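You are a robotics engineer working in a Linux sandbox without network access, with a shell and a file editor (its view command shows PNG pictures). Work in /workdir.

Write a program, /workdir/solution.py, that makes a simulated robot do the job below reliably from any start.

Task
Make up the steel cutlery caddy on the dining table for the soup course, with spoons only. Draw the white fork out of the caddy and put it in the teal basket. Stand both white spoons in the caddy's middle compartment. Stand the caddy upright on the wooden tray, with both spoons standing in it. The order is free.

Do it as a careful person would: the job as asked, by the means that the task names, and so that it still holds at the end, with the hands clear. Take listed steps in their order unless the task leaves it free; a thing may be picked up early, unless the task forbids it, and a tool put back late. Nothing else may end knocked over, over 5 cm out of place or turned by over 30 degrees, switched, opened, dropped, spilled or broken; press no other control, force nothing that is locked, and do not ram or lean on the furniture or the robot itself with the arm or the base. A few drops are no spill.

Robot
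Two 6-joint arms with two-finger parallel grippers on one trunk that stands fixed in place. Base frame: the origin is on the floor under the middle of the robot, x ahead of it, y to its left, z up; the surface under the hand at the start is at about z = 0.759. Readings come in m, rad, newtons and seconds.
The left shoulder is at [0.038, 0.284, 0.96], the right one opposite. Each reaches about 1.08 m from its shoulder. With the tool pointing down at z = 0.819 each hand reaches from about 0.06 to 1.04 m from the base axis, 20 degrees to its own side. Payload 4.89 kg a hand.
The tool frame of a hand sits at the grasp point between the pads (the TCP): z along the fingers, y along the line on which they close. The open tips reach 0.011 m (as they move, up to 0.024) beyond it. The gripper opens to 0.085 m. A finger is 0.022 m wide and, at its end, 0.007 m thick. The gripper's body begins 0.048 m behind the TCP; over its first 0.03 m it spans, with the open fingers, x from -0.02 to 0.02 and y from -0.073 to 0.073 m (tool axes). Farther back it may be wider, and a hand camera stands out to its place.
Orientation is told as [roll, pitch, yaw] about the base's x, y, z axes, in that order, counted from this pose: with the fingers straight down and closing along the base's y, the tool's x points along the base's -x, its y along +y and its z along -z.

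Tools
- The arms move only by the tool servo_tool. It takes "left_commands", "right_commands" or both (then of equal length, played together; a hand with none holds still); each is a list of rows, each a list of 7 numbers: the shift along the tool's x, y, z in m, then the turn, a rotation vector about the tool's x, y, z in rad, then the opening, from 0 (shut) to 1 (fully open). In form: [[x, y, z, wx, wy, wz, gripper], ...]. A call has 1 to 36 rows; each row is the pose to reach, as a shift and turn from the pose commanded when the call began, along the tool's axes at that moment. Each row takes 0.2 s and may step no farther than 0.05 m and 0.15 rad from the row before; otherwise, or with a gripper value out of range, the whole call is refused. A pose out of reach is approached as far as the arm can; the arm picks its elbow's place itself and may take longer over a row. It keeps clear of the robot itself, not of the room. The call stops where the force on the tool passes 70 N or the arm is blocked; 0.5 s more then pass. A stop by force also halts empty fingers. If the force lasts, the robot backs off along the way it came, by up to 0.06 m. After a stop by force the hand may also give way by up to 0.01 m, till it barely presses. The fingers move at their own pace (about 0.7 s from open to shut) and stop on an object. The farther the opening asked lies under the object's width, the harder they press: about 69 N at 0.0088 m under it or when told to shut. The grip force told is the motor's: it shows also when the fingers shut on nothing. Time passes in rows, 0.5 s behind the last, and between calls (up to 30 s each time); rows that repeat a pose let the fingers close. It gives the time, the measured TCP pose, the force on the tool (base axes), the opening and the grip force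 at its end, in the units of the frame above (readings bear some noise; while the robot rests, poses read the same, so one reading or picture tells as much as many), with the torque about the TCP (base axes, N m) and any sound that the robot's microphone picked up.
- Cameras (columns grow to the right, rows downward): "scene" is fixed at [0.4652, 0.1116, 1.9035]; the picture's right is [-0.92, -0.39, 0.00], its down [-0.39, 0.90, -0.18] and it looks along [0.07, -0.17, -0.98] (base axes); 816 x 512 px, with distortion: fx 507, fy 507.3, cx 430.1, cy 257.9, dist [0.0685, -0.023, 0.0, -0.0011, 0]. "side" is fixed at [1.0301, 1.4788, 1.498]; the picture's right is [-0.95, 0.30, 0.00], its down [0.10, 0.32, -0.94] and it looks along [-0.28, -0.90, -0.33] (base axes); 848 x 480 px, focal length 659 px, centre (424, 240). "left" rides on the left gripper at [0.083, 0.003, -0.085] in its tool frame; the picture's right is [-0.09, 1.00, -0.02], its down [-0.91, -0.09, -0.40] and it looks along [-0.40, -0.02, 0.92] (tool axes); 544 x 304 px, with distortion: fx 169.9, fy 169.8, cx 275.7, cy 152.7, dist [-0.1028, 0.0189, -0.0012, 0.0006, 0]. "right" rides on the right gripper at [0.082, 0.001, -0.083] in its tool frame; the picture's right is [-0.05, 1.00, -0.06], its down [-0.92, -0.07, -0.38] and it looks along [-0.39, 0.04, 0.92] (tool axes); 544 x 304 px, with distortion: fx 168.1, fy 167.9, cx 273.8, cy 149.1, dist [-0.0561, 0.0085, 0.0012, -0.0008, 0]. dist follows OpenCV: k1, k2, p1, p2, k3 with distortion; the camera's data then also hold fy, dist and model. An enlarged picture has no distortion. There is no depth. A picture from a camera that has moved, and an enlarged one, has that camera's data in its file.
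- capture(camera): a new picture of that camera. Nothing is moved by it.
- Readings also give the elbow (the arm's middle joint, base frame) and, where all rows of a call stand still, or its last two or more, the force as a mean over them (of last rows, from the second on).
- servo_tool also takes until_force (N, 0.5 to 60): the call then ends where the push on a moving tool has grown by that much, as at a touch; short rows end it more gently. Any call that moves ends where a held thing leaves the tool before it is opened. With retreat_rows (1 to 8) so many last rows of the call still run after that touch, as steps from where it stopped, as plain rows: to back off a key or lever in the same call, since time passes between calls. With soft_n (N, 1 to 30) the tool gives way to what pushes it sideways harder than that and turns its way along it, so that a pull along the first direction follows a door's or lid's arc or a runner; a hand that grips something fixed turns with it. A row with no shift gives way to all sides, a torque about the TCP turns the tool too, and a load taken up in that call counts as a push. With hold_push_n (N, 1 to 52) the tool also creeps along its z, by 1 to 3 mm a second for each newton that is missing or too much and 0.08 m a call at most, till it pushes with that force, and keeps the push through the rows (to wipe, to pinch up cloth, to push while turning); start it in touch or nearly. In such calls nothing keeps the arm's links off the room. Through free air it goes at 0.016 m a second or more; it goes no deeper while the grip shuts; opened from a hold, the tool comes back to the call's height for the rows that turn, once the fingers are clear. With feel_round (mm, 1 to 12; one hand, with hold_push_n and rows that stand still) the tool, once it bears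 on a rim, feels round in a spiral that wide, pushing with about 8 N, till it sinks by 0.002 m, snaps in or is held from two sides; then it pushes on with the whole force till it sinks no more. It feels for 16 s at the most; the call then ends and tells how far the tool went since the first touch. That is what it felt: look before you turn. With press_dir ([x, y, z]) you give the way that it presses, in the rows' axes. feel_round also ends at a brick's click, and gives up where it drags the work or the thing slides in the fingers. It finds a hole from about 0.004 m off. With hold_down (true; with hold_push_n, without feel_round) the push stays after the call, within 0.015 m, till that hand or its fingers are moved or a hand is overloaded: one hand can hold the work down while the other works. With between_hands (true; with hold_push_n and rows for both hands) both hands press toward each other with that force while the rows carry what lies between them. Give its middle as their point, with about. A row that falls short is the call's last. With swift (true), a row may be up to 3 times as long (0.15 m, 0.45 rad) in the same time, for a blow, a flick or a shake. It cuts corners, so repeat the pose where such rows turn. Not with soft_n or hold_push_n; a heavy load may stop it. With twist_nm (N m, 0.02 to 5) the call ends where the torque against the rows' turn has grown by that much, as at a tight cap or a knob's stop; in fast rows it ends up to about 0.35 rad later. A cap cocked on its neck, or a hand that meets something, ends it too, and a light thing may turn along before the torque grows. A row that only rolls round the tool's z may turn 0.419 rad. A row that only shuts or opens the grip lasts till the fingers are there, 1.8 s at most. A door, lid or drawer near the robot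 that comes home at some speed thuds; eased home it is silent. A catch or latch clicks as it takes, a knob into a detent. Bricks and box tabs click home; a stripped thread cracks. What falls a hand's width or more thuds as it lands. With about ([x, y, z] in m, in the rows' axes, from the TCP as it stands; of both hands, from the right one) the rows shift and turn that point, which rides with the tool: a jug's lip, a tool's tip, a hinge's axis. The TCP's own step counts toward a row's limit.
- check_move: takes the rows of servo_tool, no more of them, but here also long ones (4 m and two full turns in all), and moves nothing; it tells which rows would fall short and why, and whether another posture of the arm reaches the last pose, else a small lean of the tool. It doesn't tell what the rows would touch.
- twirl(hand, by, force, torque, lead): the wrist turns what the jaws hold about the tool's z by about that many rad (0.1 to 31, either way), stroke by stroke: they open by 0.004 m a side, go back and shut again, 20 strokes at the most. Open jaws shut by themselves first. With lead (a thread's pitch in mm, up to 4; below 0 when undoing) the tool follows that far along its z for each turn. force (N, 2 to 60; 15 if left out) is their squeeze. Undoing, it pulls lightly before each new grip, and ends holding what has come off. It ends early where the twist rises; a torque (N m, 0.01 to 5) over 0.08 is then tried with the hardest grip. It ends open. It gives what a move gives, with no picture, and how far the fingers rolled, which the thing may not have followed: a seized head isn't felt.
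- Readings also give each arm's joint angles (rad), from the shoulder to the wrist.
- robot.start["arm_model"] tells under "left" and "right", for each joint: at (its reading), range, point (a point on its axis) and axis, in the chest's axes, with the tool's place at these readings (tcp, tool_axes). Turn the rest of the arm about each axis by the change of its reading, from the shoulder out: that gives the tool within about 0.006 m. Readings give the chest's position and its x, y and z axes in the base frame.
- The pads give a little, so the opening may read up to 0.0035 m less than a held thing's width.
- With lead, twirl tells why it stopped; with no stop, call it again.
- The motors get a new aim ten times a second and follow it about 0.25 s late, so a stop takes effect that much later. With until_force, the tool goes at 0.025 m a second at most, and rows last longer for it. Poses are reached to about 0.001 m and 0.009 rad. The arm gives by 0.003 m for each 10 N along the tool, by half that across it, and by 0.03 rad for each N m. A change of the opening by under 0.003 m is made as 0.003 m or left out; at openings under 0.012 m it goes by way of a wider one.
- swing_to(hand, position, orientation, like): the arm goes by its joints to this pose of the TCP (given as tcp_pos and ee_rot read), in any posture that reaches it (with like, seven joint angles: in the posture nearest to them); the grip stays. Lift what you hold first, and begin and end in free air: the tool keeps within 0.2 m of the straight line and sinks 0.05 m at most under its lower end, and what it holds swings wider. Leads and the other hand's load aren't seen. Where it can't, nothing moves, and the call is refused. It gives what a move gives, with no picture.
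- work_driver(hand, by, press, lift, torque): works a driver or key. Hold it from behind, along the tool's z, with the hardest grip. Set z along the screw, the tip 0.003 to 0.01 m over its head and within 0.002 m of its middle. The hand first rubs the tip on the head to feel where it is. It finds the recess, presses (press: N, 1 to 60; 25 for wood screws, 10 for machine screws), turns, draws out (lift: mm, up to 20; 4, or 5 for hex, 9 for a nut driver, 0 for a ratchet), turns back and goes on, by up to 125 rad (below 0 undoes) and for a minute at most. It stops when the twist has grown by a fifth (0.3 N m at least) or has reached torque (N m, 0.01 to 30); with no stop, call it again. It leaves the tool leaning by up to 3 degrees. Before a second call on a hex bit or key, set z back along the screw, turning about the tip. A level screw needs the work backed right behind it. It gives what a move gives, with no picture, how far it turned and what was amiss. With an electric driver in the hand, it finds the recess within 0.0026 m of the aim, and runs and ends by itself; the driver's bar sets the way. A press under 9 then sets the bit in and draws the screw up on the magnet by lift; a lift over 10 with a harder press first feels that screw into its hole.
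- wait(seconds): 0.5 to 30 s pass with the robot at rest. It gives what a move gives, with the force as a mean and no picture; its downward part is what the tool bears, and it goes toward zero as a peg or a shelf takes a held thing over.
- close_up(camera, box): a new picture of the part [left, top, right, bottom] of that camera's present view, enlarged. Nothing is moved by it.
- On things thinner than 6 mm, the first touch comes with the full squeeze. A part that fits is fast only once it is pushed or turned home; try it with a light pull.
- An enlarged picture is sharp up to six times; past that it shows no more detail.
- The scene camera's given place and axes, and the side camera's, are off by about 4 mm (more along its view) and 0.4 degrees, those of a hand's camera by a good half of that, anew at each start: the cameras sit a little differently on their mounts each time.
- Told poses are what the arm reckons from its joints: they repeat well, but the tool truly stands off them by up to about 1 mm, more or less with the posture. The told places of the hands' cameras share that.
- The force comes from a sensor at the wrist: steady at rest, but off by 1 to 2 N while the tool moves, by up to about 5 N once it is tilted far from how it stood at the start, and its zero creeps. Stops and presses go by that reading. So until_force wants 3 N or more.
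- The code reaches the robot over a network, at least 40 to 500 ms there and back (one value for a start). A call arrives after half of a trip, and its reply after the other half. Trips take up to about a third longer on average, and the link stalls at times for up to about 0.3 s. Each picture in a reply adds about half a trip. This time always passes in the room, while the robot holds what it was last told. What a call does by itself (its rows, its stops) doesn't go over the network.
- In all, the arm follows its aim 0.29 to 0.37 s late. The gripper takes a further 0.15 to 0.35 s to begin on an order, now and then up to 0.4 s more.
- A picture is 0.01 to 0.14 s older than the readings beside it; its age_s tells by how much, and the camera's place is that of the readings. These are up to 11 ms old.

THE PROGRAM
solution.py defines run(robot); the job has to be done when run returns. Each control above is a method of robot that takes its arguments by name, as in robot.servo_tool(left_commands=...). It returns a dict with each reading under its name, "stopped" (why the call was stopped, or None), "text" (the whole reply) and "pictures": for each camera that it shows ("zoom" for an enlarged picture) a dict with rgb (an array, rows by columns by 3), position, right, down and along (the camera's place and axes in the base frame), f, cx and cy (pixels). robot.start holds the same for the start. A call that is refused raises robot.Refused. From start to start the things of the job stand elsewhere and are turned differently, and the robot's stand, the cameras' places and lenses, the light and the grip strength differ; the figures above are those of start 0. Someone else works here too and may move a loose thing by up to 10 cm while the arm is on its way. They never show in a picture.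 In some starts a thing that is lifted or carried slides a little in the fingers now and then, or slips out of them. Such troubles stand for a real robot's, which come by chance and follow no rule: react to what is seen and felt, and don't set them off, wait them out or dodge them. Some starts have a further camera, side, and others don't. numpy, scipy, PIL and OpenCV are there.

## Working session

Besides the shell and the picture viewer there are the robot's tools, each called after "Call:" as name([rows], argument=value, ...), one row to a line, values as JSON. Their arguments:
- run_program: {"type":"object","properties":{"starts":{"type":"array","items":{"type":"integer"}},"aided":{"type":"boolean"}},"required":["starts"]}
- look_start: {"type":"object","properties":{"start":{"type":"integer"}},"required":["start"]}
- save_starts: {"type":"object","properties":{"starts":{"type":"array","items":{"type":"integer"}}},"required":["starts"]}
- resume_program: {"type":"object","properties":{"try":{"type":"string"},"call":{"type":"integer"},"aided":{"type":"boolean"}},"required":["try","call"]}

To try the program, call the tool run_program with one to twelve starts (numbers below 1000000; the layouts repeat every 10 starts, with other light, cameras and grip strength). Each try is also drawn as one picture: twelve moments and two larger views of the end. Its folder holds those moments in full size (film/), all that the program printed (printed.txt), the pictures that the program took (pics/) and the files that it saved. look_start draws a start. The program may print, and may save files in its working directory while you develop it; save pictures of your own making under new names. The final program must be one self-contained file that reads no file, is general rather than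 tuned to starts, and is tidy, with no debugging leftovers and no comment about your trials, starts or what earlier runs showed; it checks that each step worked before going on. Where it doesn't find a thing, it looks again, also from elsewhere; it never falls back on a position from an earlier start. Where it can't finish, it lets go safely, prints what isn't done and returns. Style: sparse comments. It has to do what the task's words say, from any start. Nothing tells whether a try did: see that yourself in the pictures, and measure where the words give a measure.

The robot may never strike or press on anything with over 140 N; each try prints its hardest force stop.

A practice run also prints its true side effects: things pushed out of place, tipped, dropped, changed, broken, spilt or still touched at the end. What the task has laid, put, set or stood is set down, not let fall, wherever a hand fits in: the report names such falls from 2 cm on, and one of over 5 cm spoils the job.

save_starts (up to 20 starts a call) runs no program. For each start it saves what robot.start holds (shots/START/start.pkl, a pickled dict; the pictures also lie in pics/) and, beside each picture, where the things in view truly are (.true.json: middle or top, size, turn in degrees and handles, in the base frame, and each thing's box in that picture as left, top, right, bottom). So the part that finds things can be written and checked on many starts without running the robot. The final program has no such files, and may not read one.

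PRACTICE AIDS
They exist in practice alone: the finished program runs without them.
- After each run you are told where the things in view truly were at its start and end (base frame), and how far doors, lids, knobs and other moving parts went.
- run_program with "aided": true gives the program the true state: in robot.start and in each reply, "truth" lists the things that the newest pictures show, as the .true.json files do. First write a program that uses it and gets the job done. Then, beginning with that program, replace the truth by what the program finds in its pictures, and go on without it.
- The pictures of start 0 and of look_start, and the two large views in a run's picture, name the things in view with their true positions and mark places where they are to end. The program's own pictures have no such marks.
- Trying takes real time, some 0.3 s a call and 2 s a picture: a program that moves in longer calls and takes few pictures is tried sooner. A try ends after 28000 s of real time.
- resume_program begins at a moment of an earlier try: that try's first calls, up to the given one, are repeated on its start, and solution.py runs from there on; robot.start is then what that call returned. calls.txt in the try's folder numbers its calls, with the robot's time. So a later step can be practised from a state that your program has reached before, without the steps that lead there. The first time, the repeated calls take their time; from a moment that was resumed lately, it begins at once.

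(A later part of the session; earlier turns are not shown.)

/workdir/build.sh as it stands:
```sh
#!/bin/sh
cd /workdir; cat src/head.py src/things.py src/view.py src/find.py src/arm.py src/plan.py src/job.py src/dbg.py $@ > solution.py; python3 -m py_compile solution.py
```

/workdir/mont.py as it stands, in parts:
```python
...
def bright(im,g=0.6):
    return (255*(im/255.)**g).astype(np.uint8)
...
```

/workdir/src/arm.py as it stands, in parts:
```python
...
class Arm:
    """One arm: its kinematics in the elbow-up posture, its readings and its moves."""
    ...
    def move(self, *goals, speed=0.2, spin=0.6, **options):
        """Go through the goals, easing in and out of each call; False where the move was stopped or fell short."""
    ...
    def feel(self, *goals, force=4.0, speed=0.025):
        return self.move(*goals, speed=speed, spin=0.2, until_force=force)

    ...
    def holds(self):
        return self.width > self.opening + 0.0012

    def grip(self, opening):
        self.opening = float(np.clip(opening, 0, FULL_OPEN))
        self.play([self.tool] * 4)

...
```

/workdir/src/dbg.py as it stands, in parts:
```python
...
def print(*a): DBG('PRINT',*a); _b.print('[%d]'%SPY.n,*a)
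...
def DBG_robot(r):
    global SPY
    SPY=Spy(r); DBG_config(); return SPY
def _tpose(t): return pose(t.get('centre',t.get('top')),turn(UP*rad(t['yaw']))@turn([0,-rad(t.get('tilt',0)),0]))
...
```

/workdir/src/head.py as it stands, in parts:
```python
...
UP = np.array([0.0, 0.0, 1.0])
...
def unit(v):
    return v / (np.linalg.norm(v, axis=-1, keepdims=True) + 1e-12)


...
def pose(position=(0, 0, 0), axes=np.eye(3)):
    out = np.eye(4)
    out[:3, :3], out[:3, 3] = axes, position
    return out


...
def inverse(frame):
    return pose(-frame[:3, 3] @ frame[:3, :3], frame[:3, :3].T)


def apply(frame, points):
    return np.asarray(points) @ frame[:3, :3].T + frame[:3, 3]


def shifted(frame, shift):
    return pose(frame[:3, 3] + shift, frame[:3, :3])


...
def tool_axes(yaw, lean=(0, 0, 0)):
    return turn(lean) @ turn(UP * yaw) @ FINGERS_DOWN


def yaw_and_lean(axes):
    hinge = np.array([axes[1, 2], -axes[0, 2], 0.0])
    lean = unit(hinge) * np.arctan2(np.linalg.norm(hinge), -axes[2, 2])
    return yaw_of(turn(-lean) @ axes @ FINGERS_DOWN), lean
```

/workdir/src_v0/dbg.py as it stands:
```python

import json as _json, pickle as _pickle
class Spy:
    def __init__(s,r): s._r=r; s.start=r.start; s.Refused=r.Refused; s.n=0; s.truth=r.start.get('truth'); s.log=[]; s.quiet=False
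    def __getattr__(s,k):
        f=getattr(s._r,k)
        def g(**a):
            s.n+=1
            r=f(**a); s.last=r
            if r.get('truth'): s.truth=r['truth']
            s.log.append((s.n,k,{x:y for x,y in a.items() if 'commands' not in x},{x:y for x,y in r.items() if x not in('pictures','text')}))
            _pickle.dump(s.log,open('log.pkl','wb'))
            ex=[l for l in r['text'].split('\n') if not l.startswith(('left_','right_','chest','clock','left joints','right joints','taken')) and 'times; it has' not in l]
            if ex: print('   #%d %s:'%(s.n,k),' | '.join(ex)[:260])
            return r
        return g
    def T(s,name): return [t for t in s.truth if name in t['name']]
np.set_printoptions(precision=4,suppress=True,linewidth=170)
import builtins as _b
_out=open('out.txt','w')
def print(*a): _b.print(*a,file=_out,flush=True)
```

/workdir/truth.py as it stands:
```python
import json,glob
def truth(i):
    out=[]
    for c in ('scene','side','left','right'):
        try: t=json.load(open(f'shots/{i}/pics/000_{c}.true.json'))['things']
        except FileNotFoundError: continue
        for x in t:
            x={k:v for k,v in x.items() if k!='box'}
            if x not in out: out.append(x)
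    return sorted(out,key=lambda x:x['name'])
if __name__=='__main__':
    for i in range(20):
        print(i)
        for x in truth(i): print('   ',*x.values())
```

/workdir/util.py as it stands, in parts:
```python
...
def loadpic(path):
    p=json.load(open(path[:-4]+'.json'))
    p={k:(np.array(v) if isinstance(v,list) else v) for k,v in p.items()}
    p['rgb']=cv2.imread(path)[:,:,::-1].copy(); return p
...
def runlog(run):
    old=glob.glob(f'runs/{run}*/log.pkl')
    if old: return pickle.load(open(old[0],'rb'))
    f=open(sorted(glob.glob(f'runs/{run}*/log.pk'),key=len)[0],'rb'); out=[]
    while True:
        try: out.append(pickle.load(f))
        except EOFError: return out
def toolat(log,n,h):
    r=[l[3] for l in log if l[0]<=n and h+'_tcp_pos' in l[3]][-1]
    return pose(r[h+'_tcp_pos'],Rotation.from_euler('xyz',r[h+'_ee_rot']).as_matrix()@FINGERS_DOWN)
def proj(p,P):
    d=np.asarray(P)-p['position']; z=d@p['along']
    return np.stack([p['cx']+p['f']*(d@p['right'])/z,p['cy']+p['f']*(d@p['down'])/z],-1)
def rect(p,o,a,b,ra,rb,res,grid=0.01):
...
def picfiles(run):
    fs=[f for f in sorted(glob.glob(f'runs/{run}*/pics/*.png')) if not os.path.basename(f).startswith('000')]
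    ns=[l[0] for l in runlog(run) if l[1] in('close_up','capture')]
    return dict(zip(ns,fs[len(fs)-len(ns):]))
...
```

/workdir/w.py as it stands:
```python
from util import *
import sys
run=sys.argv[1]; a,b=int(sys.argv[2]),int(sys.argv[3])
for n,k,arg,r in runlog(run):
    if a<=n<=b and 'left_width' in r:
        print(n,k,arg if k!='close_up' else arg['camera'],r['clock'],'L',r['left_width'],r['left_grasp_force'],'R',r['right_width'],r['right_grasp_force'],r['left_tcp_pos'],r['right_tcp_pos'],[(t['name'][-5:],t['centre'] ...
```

View /workdir/runs/010_start39/film.png

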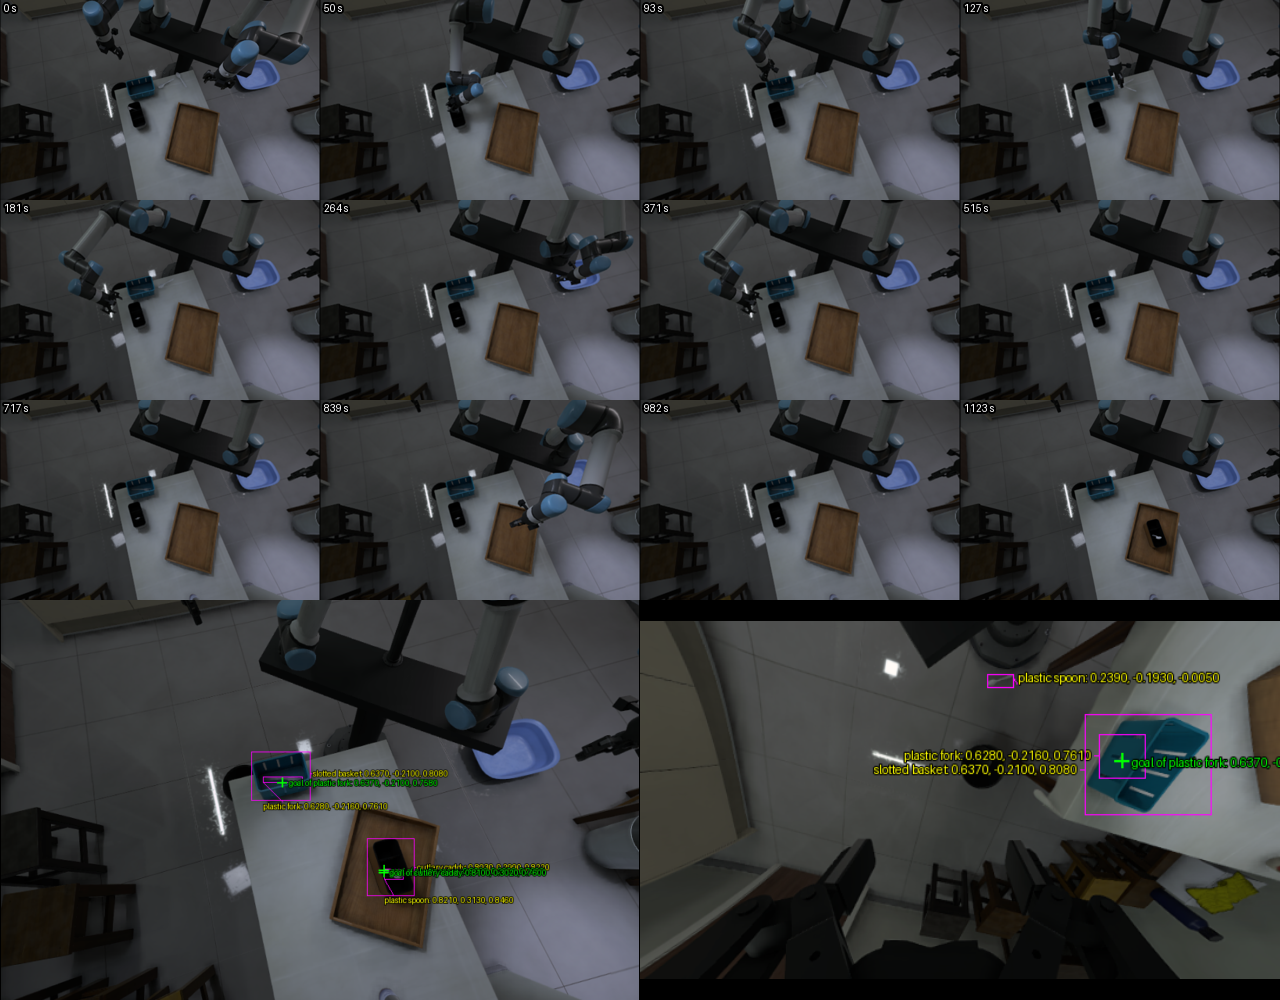

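```bash
cd /workdir && cat mont.py; cat > pv.py <<'E'
from util import *
import sys
# pv.py out cols run:n,n,n run:n ...
ims=[]
for spec in sys.argv[3:]:
    run,ns=spec.split(':'); f=picfiles(run)
    for n in ns.split(','):
        im=cv2.imread(f[int(n)]); im=bright(im.astype(np.float32)); s=480/max(im.shape[:2]); im=cv2.resize(im,None,fx=s,fy=s,interpolation=cv2.INTER_AREA)
        c=np.zeros((480,480,3),np.uint8); c[:im.shape[0],:im.shape[1]]=im
        cv2.putText(c,f'{run[-6:]}:{n}',(5,20),0,0.6,(0,255,255),2); ims.append(c)
cols=int(sys.argv[2])
while len(ims)%cols: ims.append(np.zeros_like(ims[0]))
cv2.imwrite(sys.argv[1],np.vstack([np.hstack(ims[i:i+cols]) for i in range(0,len(ims),cols)]))
E
python3 pv.py v/a.png 4 010_start39:29,33,108,112 010_start31:31,35,70,140
```

```text
import cv2,numpy as np,sys
def bright(im,g=0.6):
    return (255*(im/255.)**g).astype(np.uint8)
def mont(ims,out,cols=2,w=816,g=0.6,labels=None):
    ims=[cv2.imread(i) if isinstance(i,str) else i for i in ims]
    h=int(w*ims[0].shape[0]/ims[0].shape[1])
    ims=[bright(cv2.resize(i if i.ndim==3 else np.dstack([i]*3),(w,h),interpolation=cv2.INTER_AREA if i.shape[1]>w else cv2.INTER_CUBIC),g) for i in ims]
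    if labels:
        for i,l in zip(ims,labels): cv2.putText(i,str(l),(3,14),0,0.5,(0,255,255),1)
    while len(ims)%cols: ims.append(np.zeros_like(ims[0]))
    cv2.imwrite(out,np.vstack([np.hstack(ims[i:i+cols]) for i in range(0,len(ims),cols)]))
if __name__=='__main__':
    mont(sys.argv[4:],sys.argv[1],int(sys.argv[2]),int(sys.argv[3]),labels=[s[-28:] for s in sys.argv[4:]])
```

View /workdir/v/a.png

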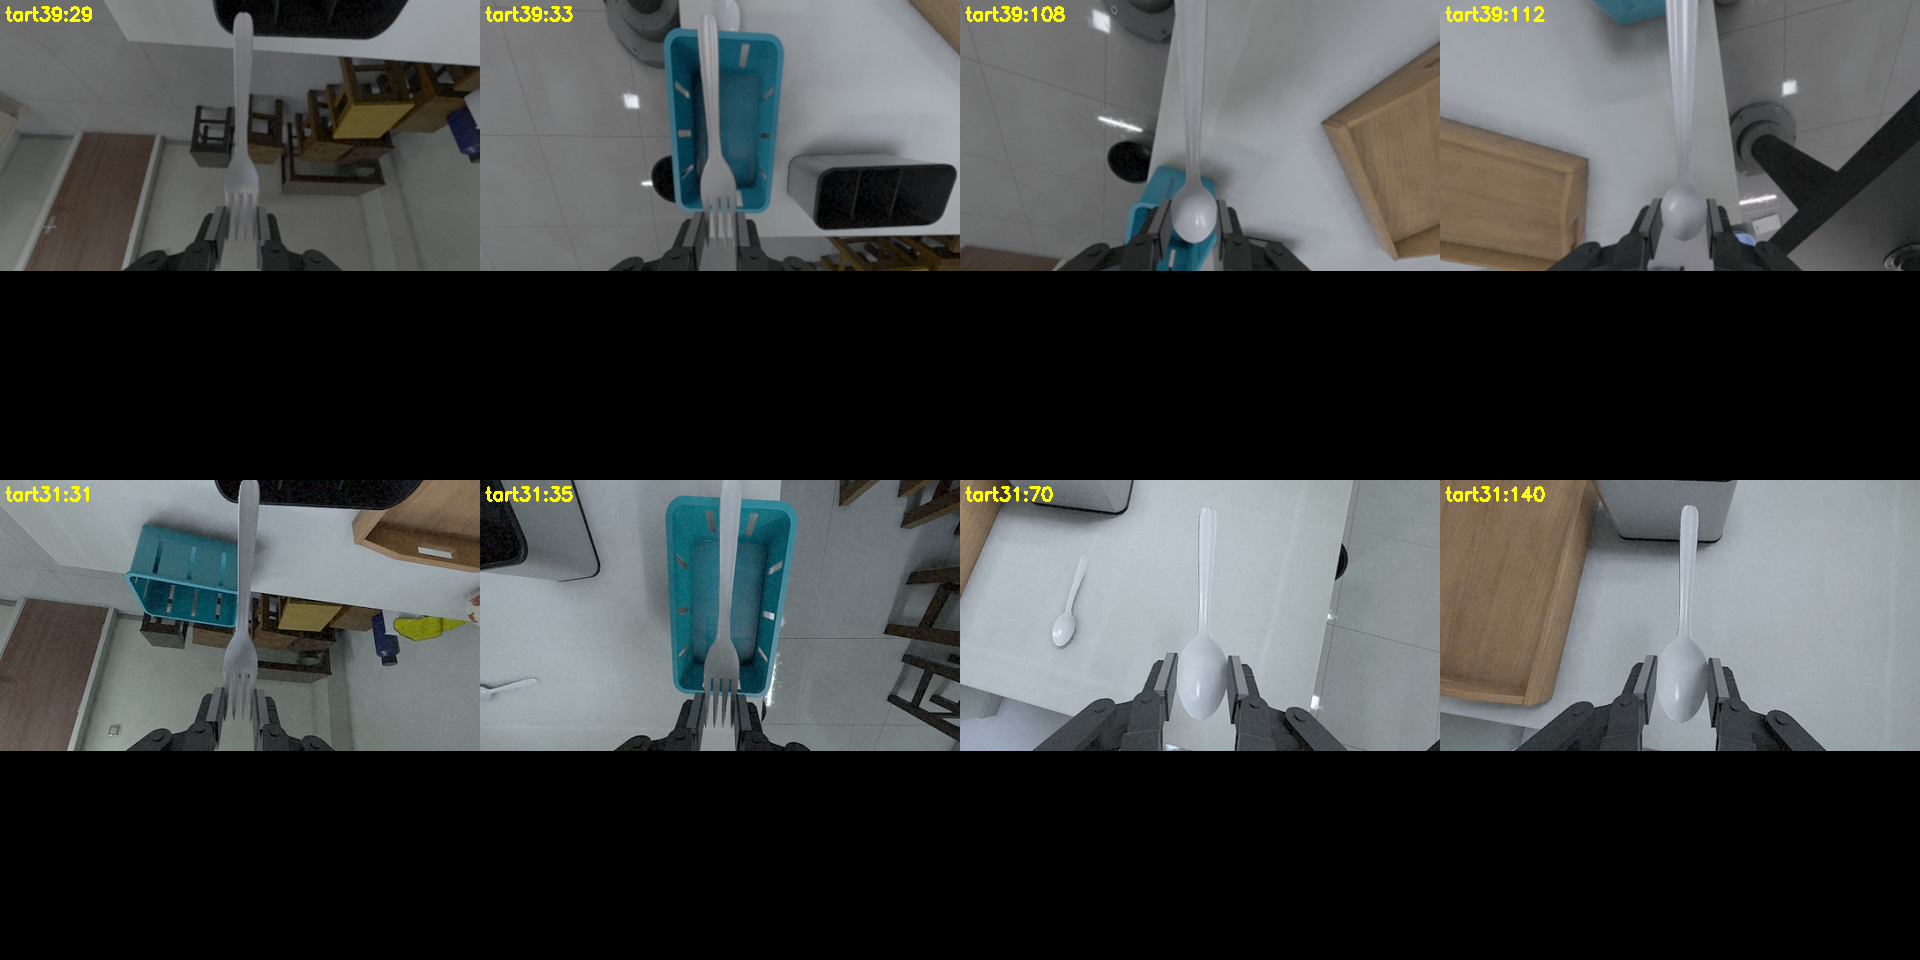

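```bash
cd /workdir && cat > pf.py <<'E'
from util import *
import sys
# finger crops
ims=[]
for spec in sys.argv[3:]:
    run,ns=spec.split(':'); f=picfiles(run); log=runlog(run)
    for n in ns.split(','):
        p=loadpic(f[int(n)])
        h=min(('left','right'),key=lambda h:np.linalg.norm(toolat(log,int(n),h)[:3,3]-p['position']))
        T=toolat(log,int(n),h); c=apply(T,(0,0,0.012)); d=unit(c-p['position']); a=T[:3,1]; b=np.cross(d,a)
        im=rect(p,c,a,b,(-0.036,0.036),(-0.036,0.036),0.00015,0)[:480,:480].copy()
        cv2.putText(im,f'{run[-6:]}:{n}',(5,20),0,0.6,(0,255,255),2); ims.append(im)
cols=int(sys.argv[2])
while len(ims)%cols: ims.append(np.zeros_like(ims[0]))
cv2.imwrite(sys.argv[1],np.vstack([np.hstack(ims[i:i+cols]) for i in range(0,len(ims),cols)]))
E
python3 pf.py v/a.png 4 010_start39:29,33,108,112 010_start31:31,35,70,140; python3 w.py 010_start39 104 115 spoon | cut -c1-330
```

```text
104 servo_tool {'until_force': 4.0} 204.1 L 0.0852 0.1 R 0.0499 0.0 [0.3598, 0.6196, 1.1598] [0.5284, -0.0739, 0.7744] [('spoon', [0.869, -0.118, 0.837], 43.0, 74), ('spoon', [0.488, -0.047, 0.756], -34.0, 0)]
105 servo_tool {} 206.4 L 0.0852 0.1 R 0.0341 53.7 [0.3598, 0.6196, 1.1599] [0.5287, -0.0736, 0.7753] [('spoon', [0.869, -0.118, 0.837], 43.0, 74), ('spoon', [0.488, -0.047, 0.756], -34.0, 0)]
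106 servo_tool {} 208.7 L 0.0852 0.1 R 0.0341 54.6 [0.3599, 0.6196, 1.1598] [0.5275, -0.074, 0.8147] [('spoon', [0.869, -0.118, 0.837], 43.0, 74), ('spoon', [0.487, -0.047, 0.796], -34.0, 0)]
107 servo_tool {} 211.5 L 0.0852 0.0 R 0.0341 53.9 [0.3599, 0.6197, 1.1598] [0.5289, -0.0745, 0.954] [('spoon', [0.869, -0.118, 0.837], 43.0, 74), ('spoon', [0.488, -0.048, 0.935], -34.0, 0)]
110 servo_tool {} 214.2 L 0.0852 0.0 R 0.0341 54.5 [0.3599, 0.6197, 1.1598] [0.5296, -0.0746, 0.9612] [('spoon', [0.869, -0.118, 0.837], 43.0, 74), ('spoon', [0.489, -0.047, 0.942], -34.0, 0)]
111 servo_tool {} 220.3 L 0.0852 0.0 R 0.0341 54.0 [0.3598, 0.6197, 1.1598] [0.4631, -0.0017, 0.954] [('spoon', [0.869, -0.118, 0.837], 43.0, 74), ('spoon', [0.486, -0.047, 0.938], 116.0, 3)]
113 servo_tool {'until_force': 4.0} 224.0 L 0.0852 0.0 R 0.0269 0.0 [0.3599, 0.6196, 1.1598] [0.4641, -0.0035, 0.902] [('spoon', [0.869, -0.118, 0.837], 43.0, 74), ('spoon', [0.314, -0.137, 0.378], -45.0, 90)]
114 servo_tool {} 226.3 L 0.0852 0.1 R 0.0269 0.6 [0.3599, 0.6196, 1.1598] [0.4643, -0.0034, 0.9422] [('spoon', [0.869, -0.118, 0.837], 43.0, 74), ('spoon', [0.239, -0.193, -0.005], -103.0, 179)]
115 servo_tool {} 227.8 L 0.0852 0.0 R 0.0269 0.0 [0.3598, 0.6196, 1.1599] [0.4631, -0.0041, 0.9539] [('spoon', [0.869, -0.118, 0.837], 43.0, 74), ('spoon', [0.239, -0.193, -0.005], -103.0, 179)]
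```

View /workdir/v/a.png

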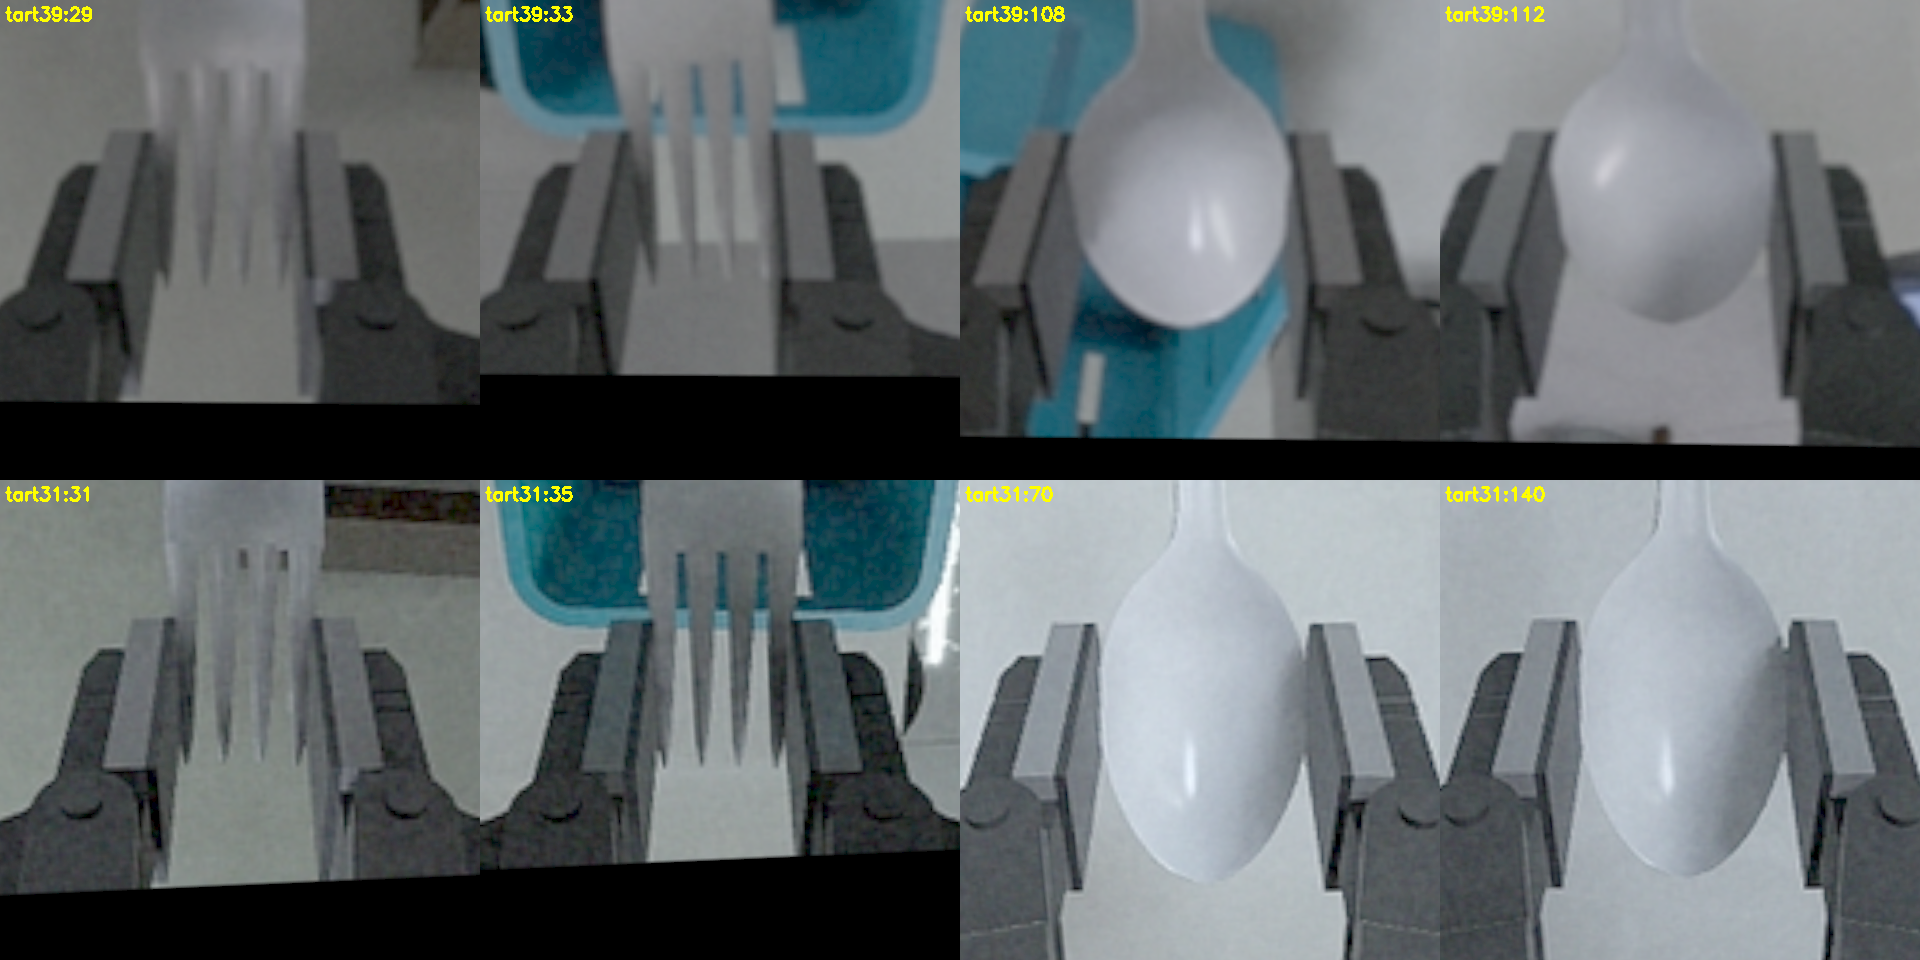

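```bash
cd /workdir && cat > src/e5.py <<'E'

def run(robot):
    robot = DBG_robot(robot)
    arms=[Arm(robot,'left'),Arm(robot,'right')]
    arm=min(arms,key=lambda a:a.width)
    def rep(m):
        ts=[t for t in SPY.truth if 'plastic' in t['name']]
        t=min(ts,key=lambda t:np.linalg.norm(t['centre']-arm.tool[:3,3]))
        X=inverse(arm.tool)@_tpose(t)
        print(m,SPY.clock,arm.width,arm.squeeze,(X[:3,3]*1000).round(1),t['yaw'],t['tilt'],t['foot_top_z'],arm.stopped and arm.stopped[:60])
    rep('start')
    arm.grip(WIDTH-SQ); rep('grip')
    arm.move(shifted(arm.tool,0.04*UP),speed=0.04); rep('up')
    arm.move(shifted(arm.tool,0.13*UP),speed=0.1); rep('up')
    home=arm.tool.copy()
    for i in range(5):
        if not arm.holds(): break
        g=pose(home[:3,3]+(-0.05,0.05,0),tool_axes(yaw_and_lean(home[:3,:3])[0]+0.3))
        arm.move(g); rep('m')
        if not arm.holds(): break
        arm.feel(shifted(g,0.08*UP)); rep('f')
        if not arm.holds(): break
        arm.move(home); rep('h')
E
(cat src/e5.py; echo "WIDTH,SQ=0.0222,0.007") > /tmp/x.py; ./build.sh /tmp/x.py; sed -n 20,30p runs/010_start39/calls.txt
```

```text
20 42.2 s close_up
21 42.7 s close_up
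22 45.4 s servo_tool
23 45.8 s close_up
24 46.3 s close_up
25 50.5 s servo_tool
26 52.8 s servo_tool
27 55.1 s servo_tool
28 57.8 s servo_tool
29 58.1 s close_up
30 58.9 s check_move
```

Call:
resume_program(try="010_start39", call=25, aided=true)

```text
start 39: the program ran to its end; ended at 68 s after 6 calls; force stops 0; side effects: none; picture: runs/011_start39/film.png
truly, at the start (base frame, m): plastic fork middle [0.823, -0.188, 0.839], turned -47.0 degrees; slotted basket middle [0.637, -0.21, 0.808], turned -51.0 degrees; plastic spoon middle [0.407, 0.061, 0.756], turned -125.0 degrees; middle caddy compartment top [0.852, -0.133, 0.76], turned -138.0 degrees; plastic spoon middle [0.488, -0.047, 0.756], turned -34.0 degrees; cutlery caddy middle [0.852, -0.133, 0.813], turned -138.0 degrees; tray top [0.81, 0.302, 0.76], turned 8.0 degrees
truly, at the end (base frame, m): plastic fork middle [0.708, -0.251, 0.829], turned 57.0 degrees; slotted basket middle [0.637, -0.21, 0.808], turned -51.0 degrees; plastic spoon middle [0.407, 0.061, 0.756], turned -125.0 degrees; middle caddy compartment top [0.852, -0.134, 0.76], turned -138.0 degrees; plastic spoon middle [0.488, -0.047, 0.756], turned -34.0 degrees; cutlery caddy middle [0.852, -0.134, 0.813], turned -138.0 degrees; tray top [0.81, 0.302, 0.76], turned 8.0 degrees
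[0] start 0 0.0384 0.1 [64.7 -0.1 43.5] -47.0 69 [0.76, 0.918] None
[1] grip 52.8 0.0233 69.8 [64.  -0.7 44.4] -46.0 70 [0.76, 0.919] None
[2] up 55.3 0.0233 69.9 [64.2 -0.2 44.1] -46.0 70 [0.8, 0.959] None
[3] up 58.0 0.0233 70.0 [63.5 -1.  44.5] -46.0 70 [0.93, 1.088] None
[4] m 61.3 0.0228 67.0 [63.9 -6.  44.9] -27.0 22 [1.006, 1.079] None
[5] f 65.8 0.0228 67.3 [64.2 -5.9 44.3] -27.0 22 [1.084, 1.158] None
[6] h 67.8 0.0139 0.2 [ 115.3 -100.2  259.7] 36.0 34 [0.801, 0.903] stopped in row 6 (right hand): the held thing left the tool;
```

```bash
cd /workdir && (cat src/e5.py; echo "WIDTH,SQ=0.0222,0.0025") > /tmp/x.py; ./build.sh /tmp/x.py
```

```text
(no output)
```

Call:
resume_program(try="010_start39", call=25, aided=true)

```text
start 39: the program ran to its end; ended at 57 s after 3 calls; force stops 0; side effects: none; picture: runs/012_start39/film.png
truly, at the start (base frame, m): plastic fork middle [0.823, -0.188, 0.839], turned -47.0 degrees; slotted basket middle [0.637, -0.21, 0.808], turned -51.0 degrees; plastic spoon middle [0.407, 0.061, 0.756], turned -125.0 degrees; middle caddy compartment top [0.852, -0.133, 0.76], turned -138.0 degrees; plastic spoon middle [0.488, -0.047, 0.756], turned -34.0 degrees; cutlery caddy middle [0.852, -0.133, 0.813], turned -138.0 degrees; tray top [0.81, 0.302, 0.76], turned 8.0 degrees
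truly, at the end (base frame, m): plastic fork middle [0.826, -0.193, 0.841], turned -50.0 degrees; slotted basket middle [0.637, -0.21, 0.808], turned -51.0 degrees; plastic spoon middle [0.407, 0.061, 0.756], turned -125.0 degrees; middle caddy compartment top [0.852, -0.134, 0.76], turned -138.0 degrees; plastic spoon middle [0.488, -0.047, 0.756], turned -34.0 degrees; cutlery caddy middle [0.852, -0.134, 0.813], turned -138.0 degrees; tray top [0.81, 0.302, 0.76], turned 8.0 degrees
[0] start 0 0.0384 0.1 [64.7 -0.1 43.5] -47.0 69 [0.76, 0.918] None
[1] grip 52.6 0.0233 26.8 [64.4 -0.1 44.2] -46.0 69 [0.76, 0.919] None
[2] up 55.1 0.0233 26.4 [64.2 -0.5 43.6] -46.0 69 [0.8, 0.958] None
[3] up 56.8 0.0192 0.0 [135.8   0.6 119.5] -50.0 73 [0.76, 0.921] stopped in row 5 (right hand): the held thing left the tool;
```

```bash
cd /workdir && cat > ih.py <<'E'
from util import *
import sys
for run in sys.argv[1:]:
    log=runlog(run); print('==',run); cur={}
    for n,k,a,r in log:
        if k!='servo_tool' or 'truth' not in r: continue
        for h in ('left','right'):
            if r[h+'_grasp_force']<10:
                if h in cur: print(h[0],cur.pop(h),'END',n,r['clock'],'LOST' if r['stopped'] and 'left the tool' in r['stopped'] else '')
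                continue
            T=toolat(log,n,h)
            ts=[t for t in r['truth'] if 'centre' in t and 'basket' not in t['name'] and (('cutlery' in t['name'])==(r[h+'_width']<0.006))]
            if not ts: continue
            t=min(ts,key=lambda t:np.linalg.norm(t['centre']-T[:3,3]))
            X=apply(inverse(T),t['centre'])*1000
            if h not in cur: cur[h]='%s %.0fN'%(t['name'][-5:],r[h+'_grasp_force'])
            cur[h]+=' | %.0fs %d,%d,%d'%(r['clock'],*X.round())
E
python3 ih.py 010_start3{0,1,2,3,4,5,6,7,8,9} | cut -c1-260
```

```text
== 010_start30
l  fork 45N | 62s 66,0,37 | 65s 66,1,37 | 68s 66,1,37 | 73s 66,0,37 | 82s 66,1,37 | 87s 67,0,35 END 38 89.4 
l spoon 34N | 171s 35,0,49 | 173s 35,0,48 | 176s 35,0,49 | 182s 35,0,49 | 191s 35,0,49 | 196s 36,0,48 END 82 198.3 
l spoon 35N | 270s 39,1,44 | 272s 39,1,44 | 276s 39,1,44 | 281s 39,1,44 | 286s 39,1,44 | 295s 39,0,43 | 300s 39,1,44 END 127 302.3 
l caddy 54N | 358s 0,43,52 | 361s 0,43,53 | 363s 0,44,53 | 369s 0,43,53 | 373s 0,43,53 | 379s 0,43,52 END 161 381.1 
== 010_start31
r  fork 20N | 52s 64,0,47 | 54s 64,0,47 | 57s 64,1,47 | 63s 64,0,47 END 36 68.4 LOST
r spoon 20N | 132s 35,0,50 | 134s 35,0,50 | 137s 35,0,50 END 72 139.8 LOST
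r spoon 20N | 192s 35,1,50 | 195s 35,0,49 | 197s 35,0,51 | 204s 35,1,51 | 212s 34,1,50 | 216s 35,1,50 END 109 217.5 
r spoon 21N | 280s 36,0,49 | 282s 36,0,50 | 285s 36,0,49 END 142 287.8 LOST
l spoon 20N | 349s 41,1,39 | 351s 40,0,39 | 354s 40,1,39 | 358s 40,0,39 END 186 364.7 LOST
l caddy 17N | 422s 25,29,42 | 424s 25,29,43 | 426s 26,29,42 | 431s 30,28,51 | 434s 30,28,50 | 438s 29,28,51 END 223 440.5 
== 010_start32
r  fork 16N | 51s 64,0,47 | 53s 64,0,47 | 56s 63,0,47 | 60s 64,0,47 | 69s 64,0,47 | 73s 64,0,47 END 38 75.2 
l spoon 18N | 138s 35,0,50 | 140s 34,0,50 | 143s 35,0,50 | 150s 34,-2,50 | 158s 34,-1,50 | 162s 34,-1,50 END 80 164.1 
r spoon 19N | 221s 31,0,54 | 223s 31,0,54 | 226s 31,-1,53 | 232s 31,0,53 | 240s 31,0,53 | 245s 31,0,53 END 117 246.9 
== 010_start33
l  fork 50N | 53s 63,2,45 | 56s 63,2,46 | 58s 63,0,45 | 65s 64,1,45 | 74s 64,1,46 | 78s 64,1,45 END 38 80.4 
l spoon 50N | 156s 34,1,48 | 158s 34,1,48 | 161s 34,0,48 | 168s 33,2,48 | 176s 33,2,47 | 181s 33,3,47 END 83 182.7 
l spoon 58N | 306s 34,0,55 | 309s 29,0,60 | 312s 26,7,58 | 314s 27,7,58 | 318s 25,8,58 | 323s 25,8,57 | 331s 25,7,57 | 335s 25,8,58 END 151 337.5 
r caddy 82N | 389s 14,43,52 | 392s 14,43,52 | 393s 21,22,94 | 395s 31,22,133 | 397s 34,22,146 | 403s 124,853,341 | 410s 124,853,340 | 416s 123,853,340 | 432s 124,853,340 END 196 437.7 
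r caddy 82N | 448s 13,44,51 | 450s 14,43,52 | 452s 16,43,58 | 455s 16,43,58 | 460s 17,43,63 | 464s 16,42,62 | 469s 17,43,63 END 213 471.1 
== 010_start34
r  fork 53N | 57s 63,-1,48 | 60s 64,-1,48 | 63s 65,-1,50 | 66s 65,-1,49 | 72s 66,-1,50 | 80s 66,-1,50 | 85s 66,-1,49 END 39 86.8 
r spoon 68N | 150s 36,-2,48 | 152s 34,-2,51 | 155s 33,-1,52 | 158s 33,-1,52 | 163s 32,-8,50 | 168s 32,-8,50 | 176s 32,-8,50 | 181s 32,-8,50 END 86 182.7 
l spoon 68N | 247s 36,1,49 | 249s 34,0,52 | 252s 34,0,52 | 255s 34,0,52 | 259s 32,5,50 | 268s 32,6,50 | 272s 32,5,50 END 126 274.8 
r caddy 83N | 328s 0,-43,53 | 331s 0,-43,52 | 332s 0,-44,53 | 335s 0,-43,53 | 339s 0,-43,53 | 343s 0,-43,53 | 348s 0,-43,53 END 161 350.2 
== 010_start35
r  fork 35N | 42s 62,2,45 | 44s 62,2,45 | 46s 62,1,45 | 52s 61,1,46 | 60s 62,2,46 | 63s 62,1,44 END 37 65.5 
r spoon 35N | 110s 34,1,49 | 112s 35,1,49 | 115s 35,1,50 | 121s 34,1,49 | 128s 34,1,49 | 132s 35,0,49 END 76 134.3 
r spoon 35N | 188s 35,-1,49 | 191s 35,0,49 | 193s 35,0,49 | 198s 35,0,49 | 206s 35,-1,49 | 209s 35,-1,49 END 116 211.2 
r caddy 56N | 951s 27,-42,46 | 953s 27,-43,47 | 955s 27,-43,47 | 960s 27,-43,47 | 963s 27,-43,47 | 968s 28,-42,47 END 627 969.4 
== 010_start36
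r  fork 27N | 56s 63,-1,47 | 58s 64,-2,46 | 60s 63,-1,47 | 65s 63,-1,46 | 74s 63,-2,46 | 78s 64,-1,45 END 38 80.1 
l spoon 27N | 191s 35,0,48 | 194s 36,0,49 | 196s 36,0,49 | 202s 35,0,50 | 210s 34,0,50 | 214s 35,0,50 END 107 216.4 
l spoon 26N | 276s 35,-1,50 | 278s 36,-1,50 | 281s 35,0,49 | 286s 36,1,49 | 289s 34,0,50 | 298s 34,0,49 | 302s 34,0,49 END 147 304.1 
l caddy 40N | 354s 25,30,41 | 356s 24,30,41 | 358s 25,30,42 | 365s 24,30,42 | 369s 24,30,42 | 374s 24,30,42 END 182 375.6 
== 010_start37
r  fork 30N | 61s 64,0,45 END 30 62.9 LOST
r  fork 23N | 124s 63,-1,47 | 126s 64,-1,47 | 129s 64,0,47 | 134s 64,-1,47 | 143s 63,-1,47 | 147s 65,-1,42 END 68 149.6 
l spoon 23N | 205s 36,1,49 | 207s 36,1,50 | 210s 36,0,49 | 217s 37,0,50 | 225s 36,0,49 | 229s 37,1,49 END 107 231.6 
l spoon 24N | 283s 49,0,19 | 286s 50,0,18 | 288s 50,0,19 | 291s 50,0,18 | 297s 50,0,18 | 305s 50,1,18 | 309s 50,1,18 END 142 310.9 
l spoon 23N | 360s 30,-1,54 | 363s 31,0,54 | 366s 31,-1,54 END 172 370.3 LOST
l caddy 36N | 536s -1,43,54 | 539s 0,43,54 | 541s -1,43,54 | 547s 0,43,54 | 550s 0,42,54 | 555s 0,44,53 END 283 557.3 
== 010_start38
l  fork 18N | 52s 68,1,38 | 54s 69,1,38 | 56s 68,0,39 END 38 60.4 LOST
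r spoon 22N | 107s 35,-1,49 | 110s 23,-1,62 | 112s 22,0,62 | 114s 22,0,62 | 117s 23,-4,64 | 119s 22,-4,63 | 121s 22,-4,63 | 123s 22,-4,63 | 131s 22,-4,64 | 135s 23,-4,64 END 84 136.6 
l spoon 22N | 191s 50,1,13 | 193s 51,1,13 | 196s 50,1,12 | 200s 50,1,13 END 117 202.8 LOST
r spoon 22N | 260s 31,-1,53 | 263s 31,-1,53 | 265s 31,-1,53 | 271s 30,1,52 | 276s 30,3,51 END 154 278.4 LOST
r caddy 20N | 590s -1,-43,53 | 592s -1,-43,53 | 593s 0,-43,58 | 595s 0,-43,57 | 600s 0,-43,65 | 603s 0,-43,64 | 608s 1,-43,64 END 323 609.5 
== 010_start39
r  fork 70N | 53s 64,-1,45 | 55s 64,-1,44 | 58s 64,-1,44 | 62s 64,-5,44 END 34 65.1 LOST
r spoon 54N | 116s 36,2,50 | 119s 35,1,50 | 122s 36,1,50 | 126s 33,7,48 | 130s 34,6,48 | 135s 34,6,48 | 144s 34,6,49 | 148s 34,6,49 END 80 149.9 
r spoon 54N | 206s 51,0,13 | 209s 51,0,13 | 212s 51,-1,13 | 214s 51,1,13 | 220s 52,-1,12 END 113 224.0 LOST
l caddy 87N | 1069s 25,29,41 | 1072s 24,30,42 | 1073s 24,30,41 | 1080s 29,29,52 | 1084s 29,29,52 | 1089s 29,29,52 END 594 1091.0 
```

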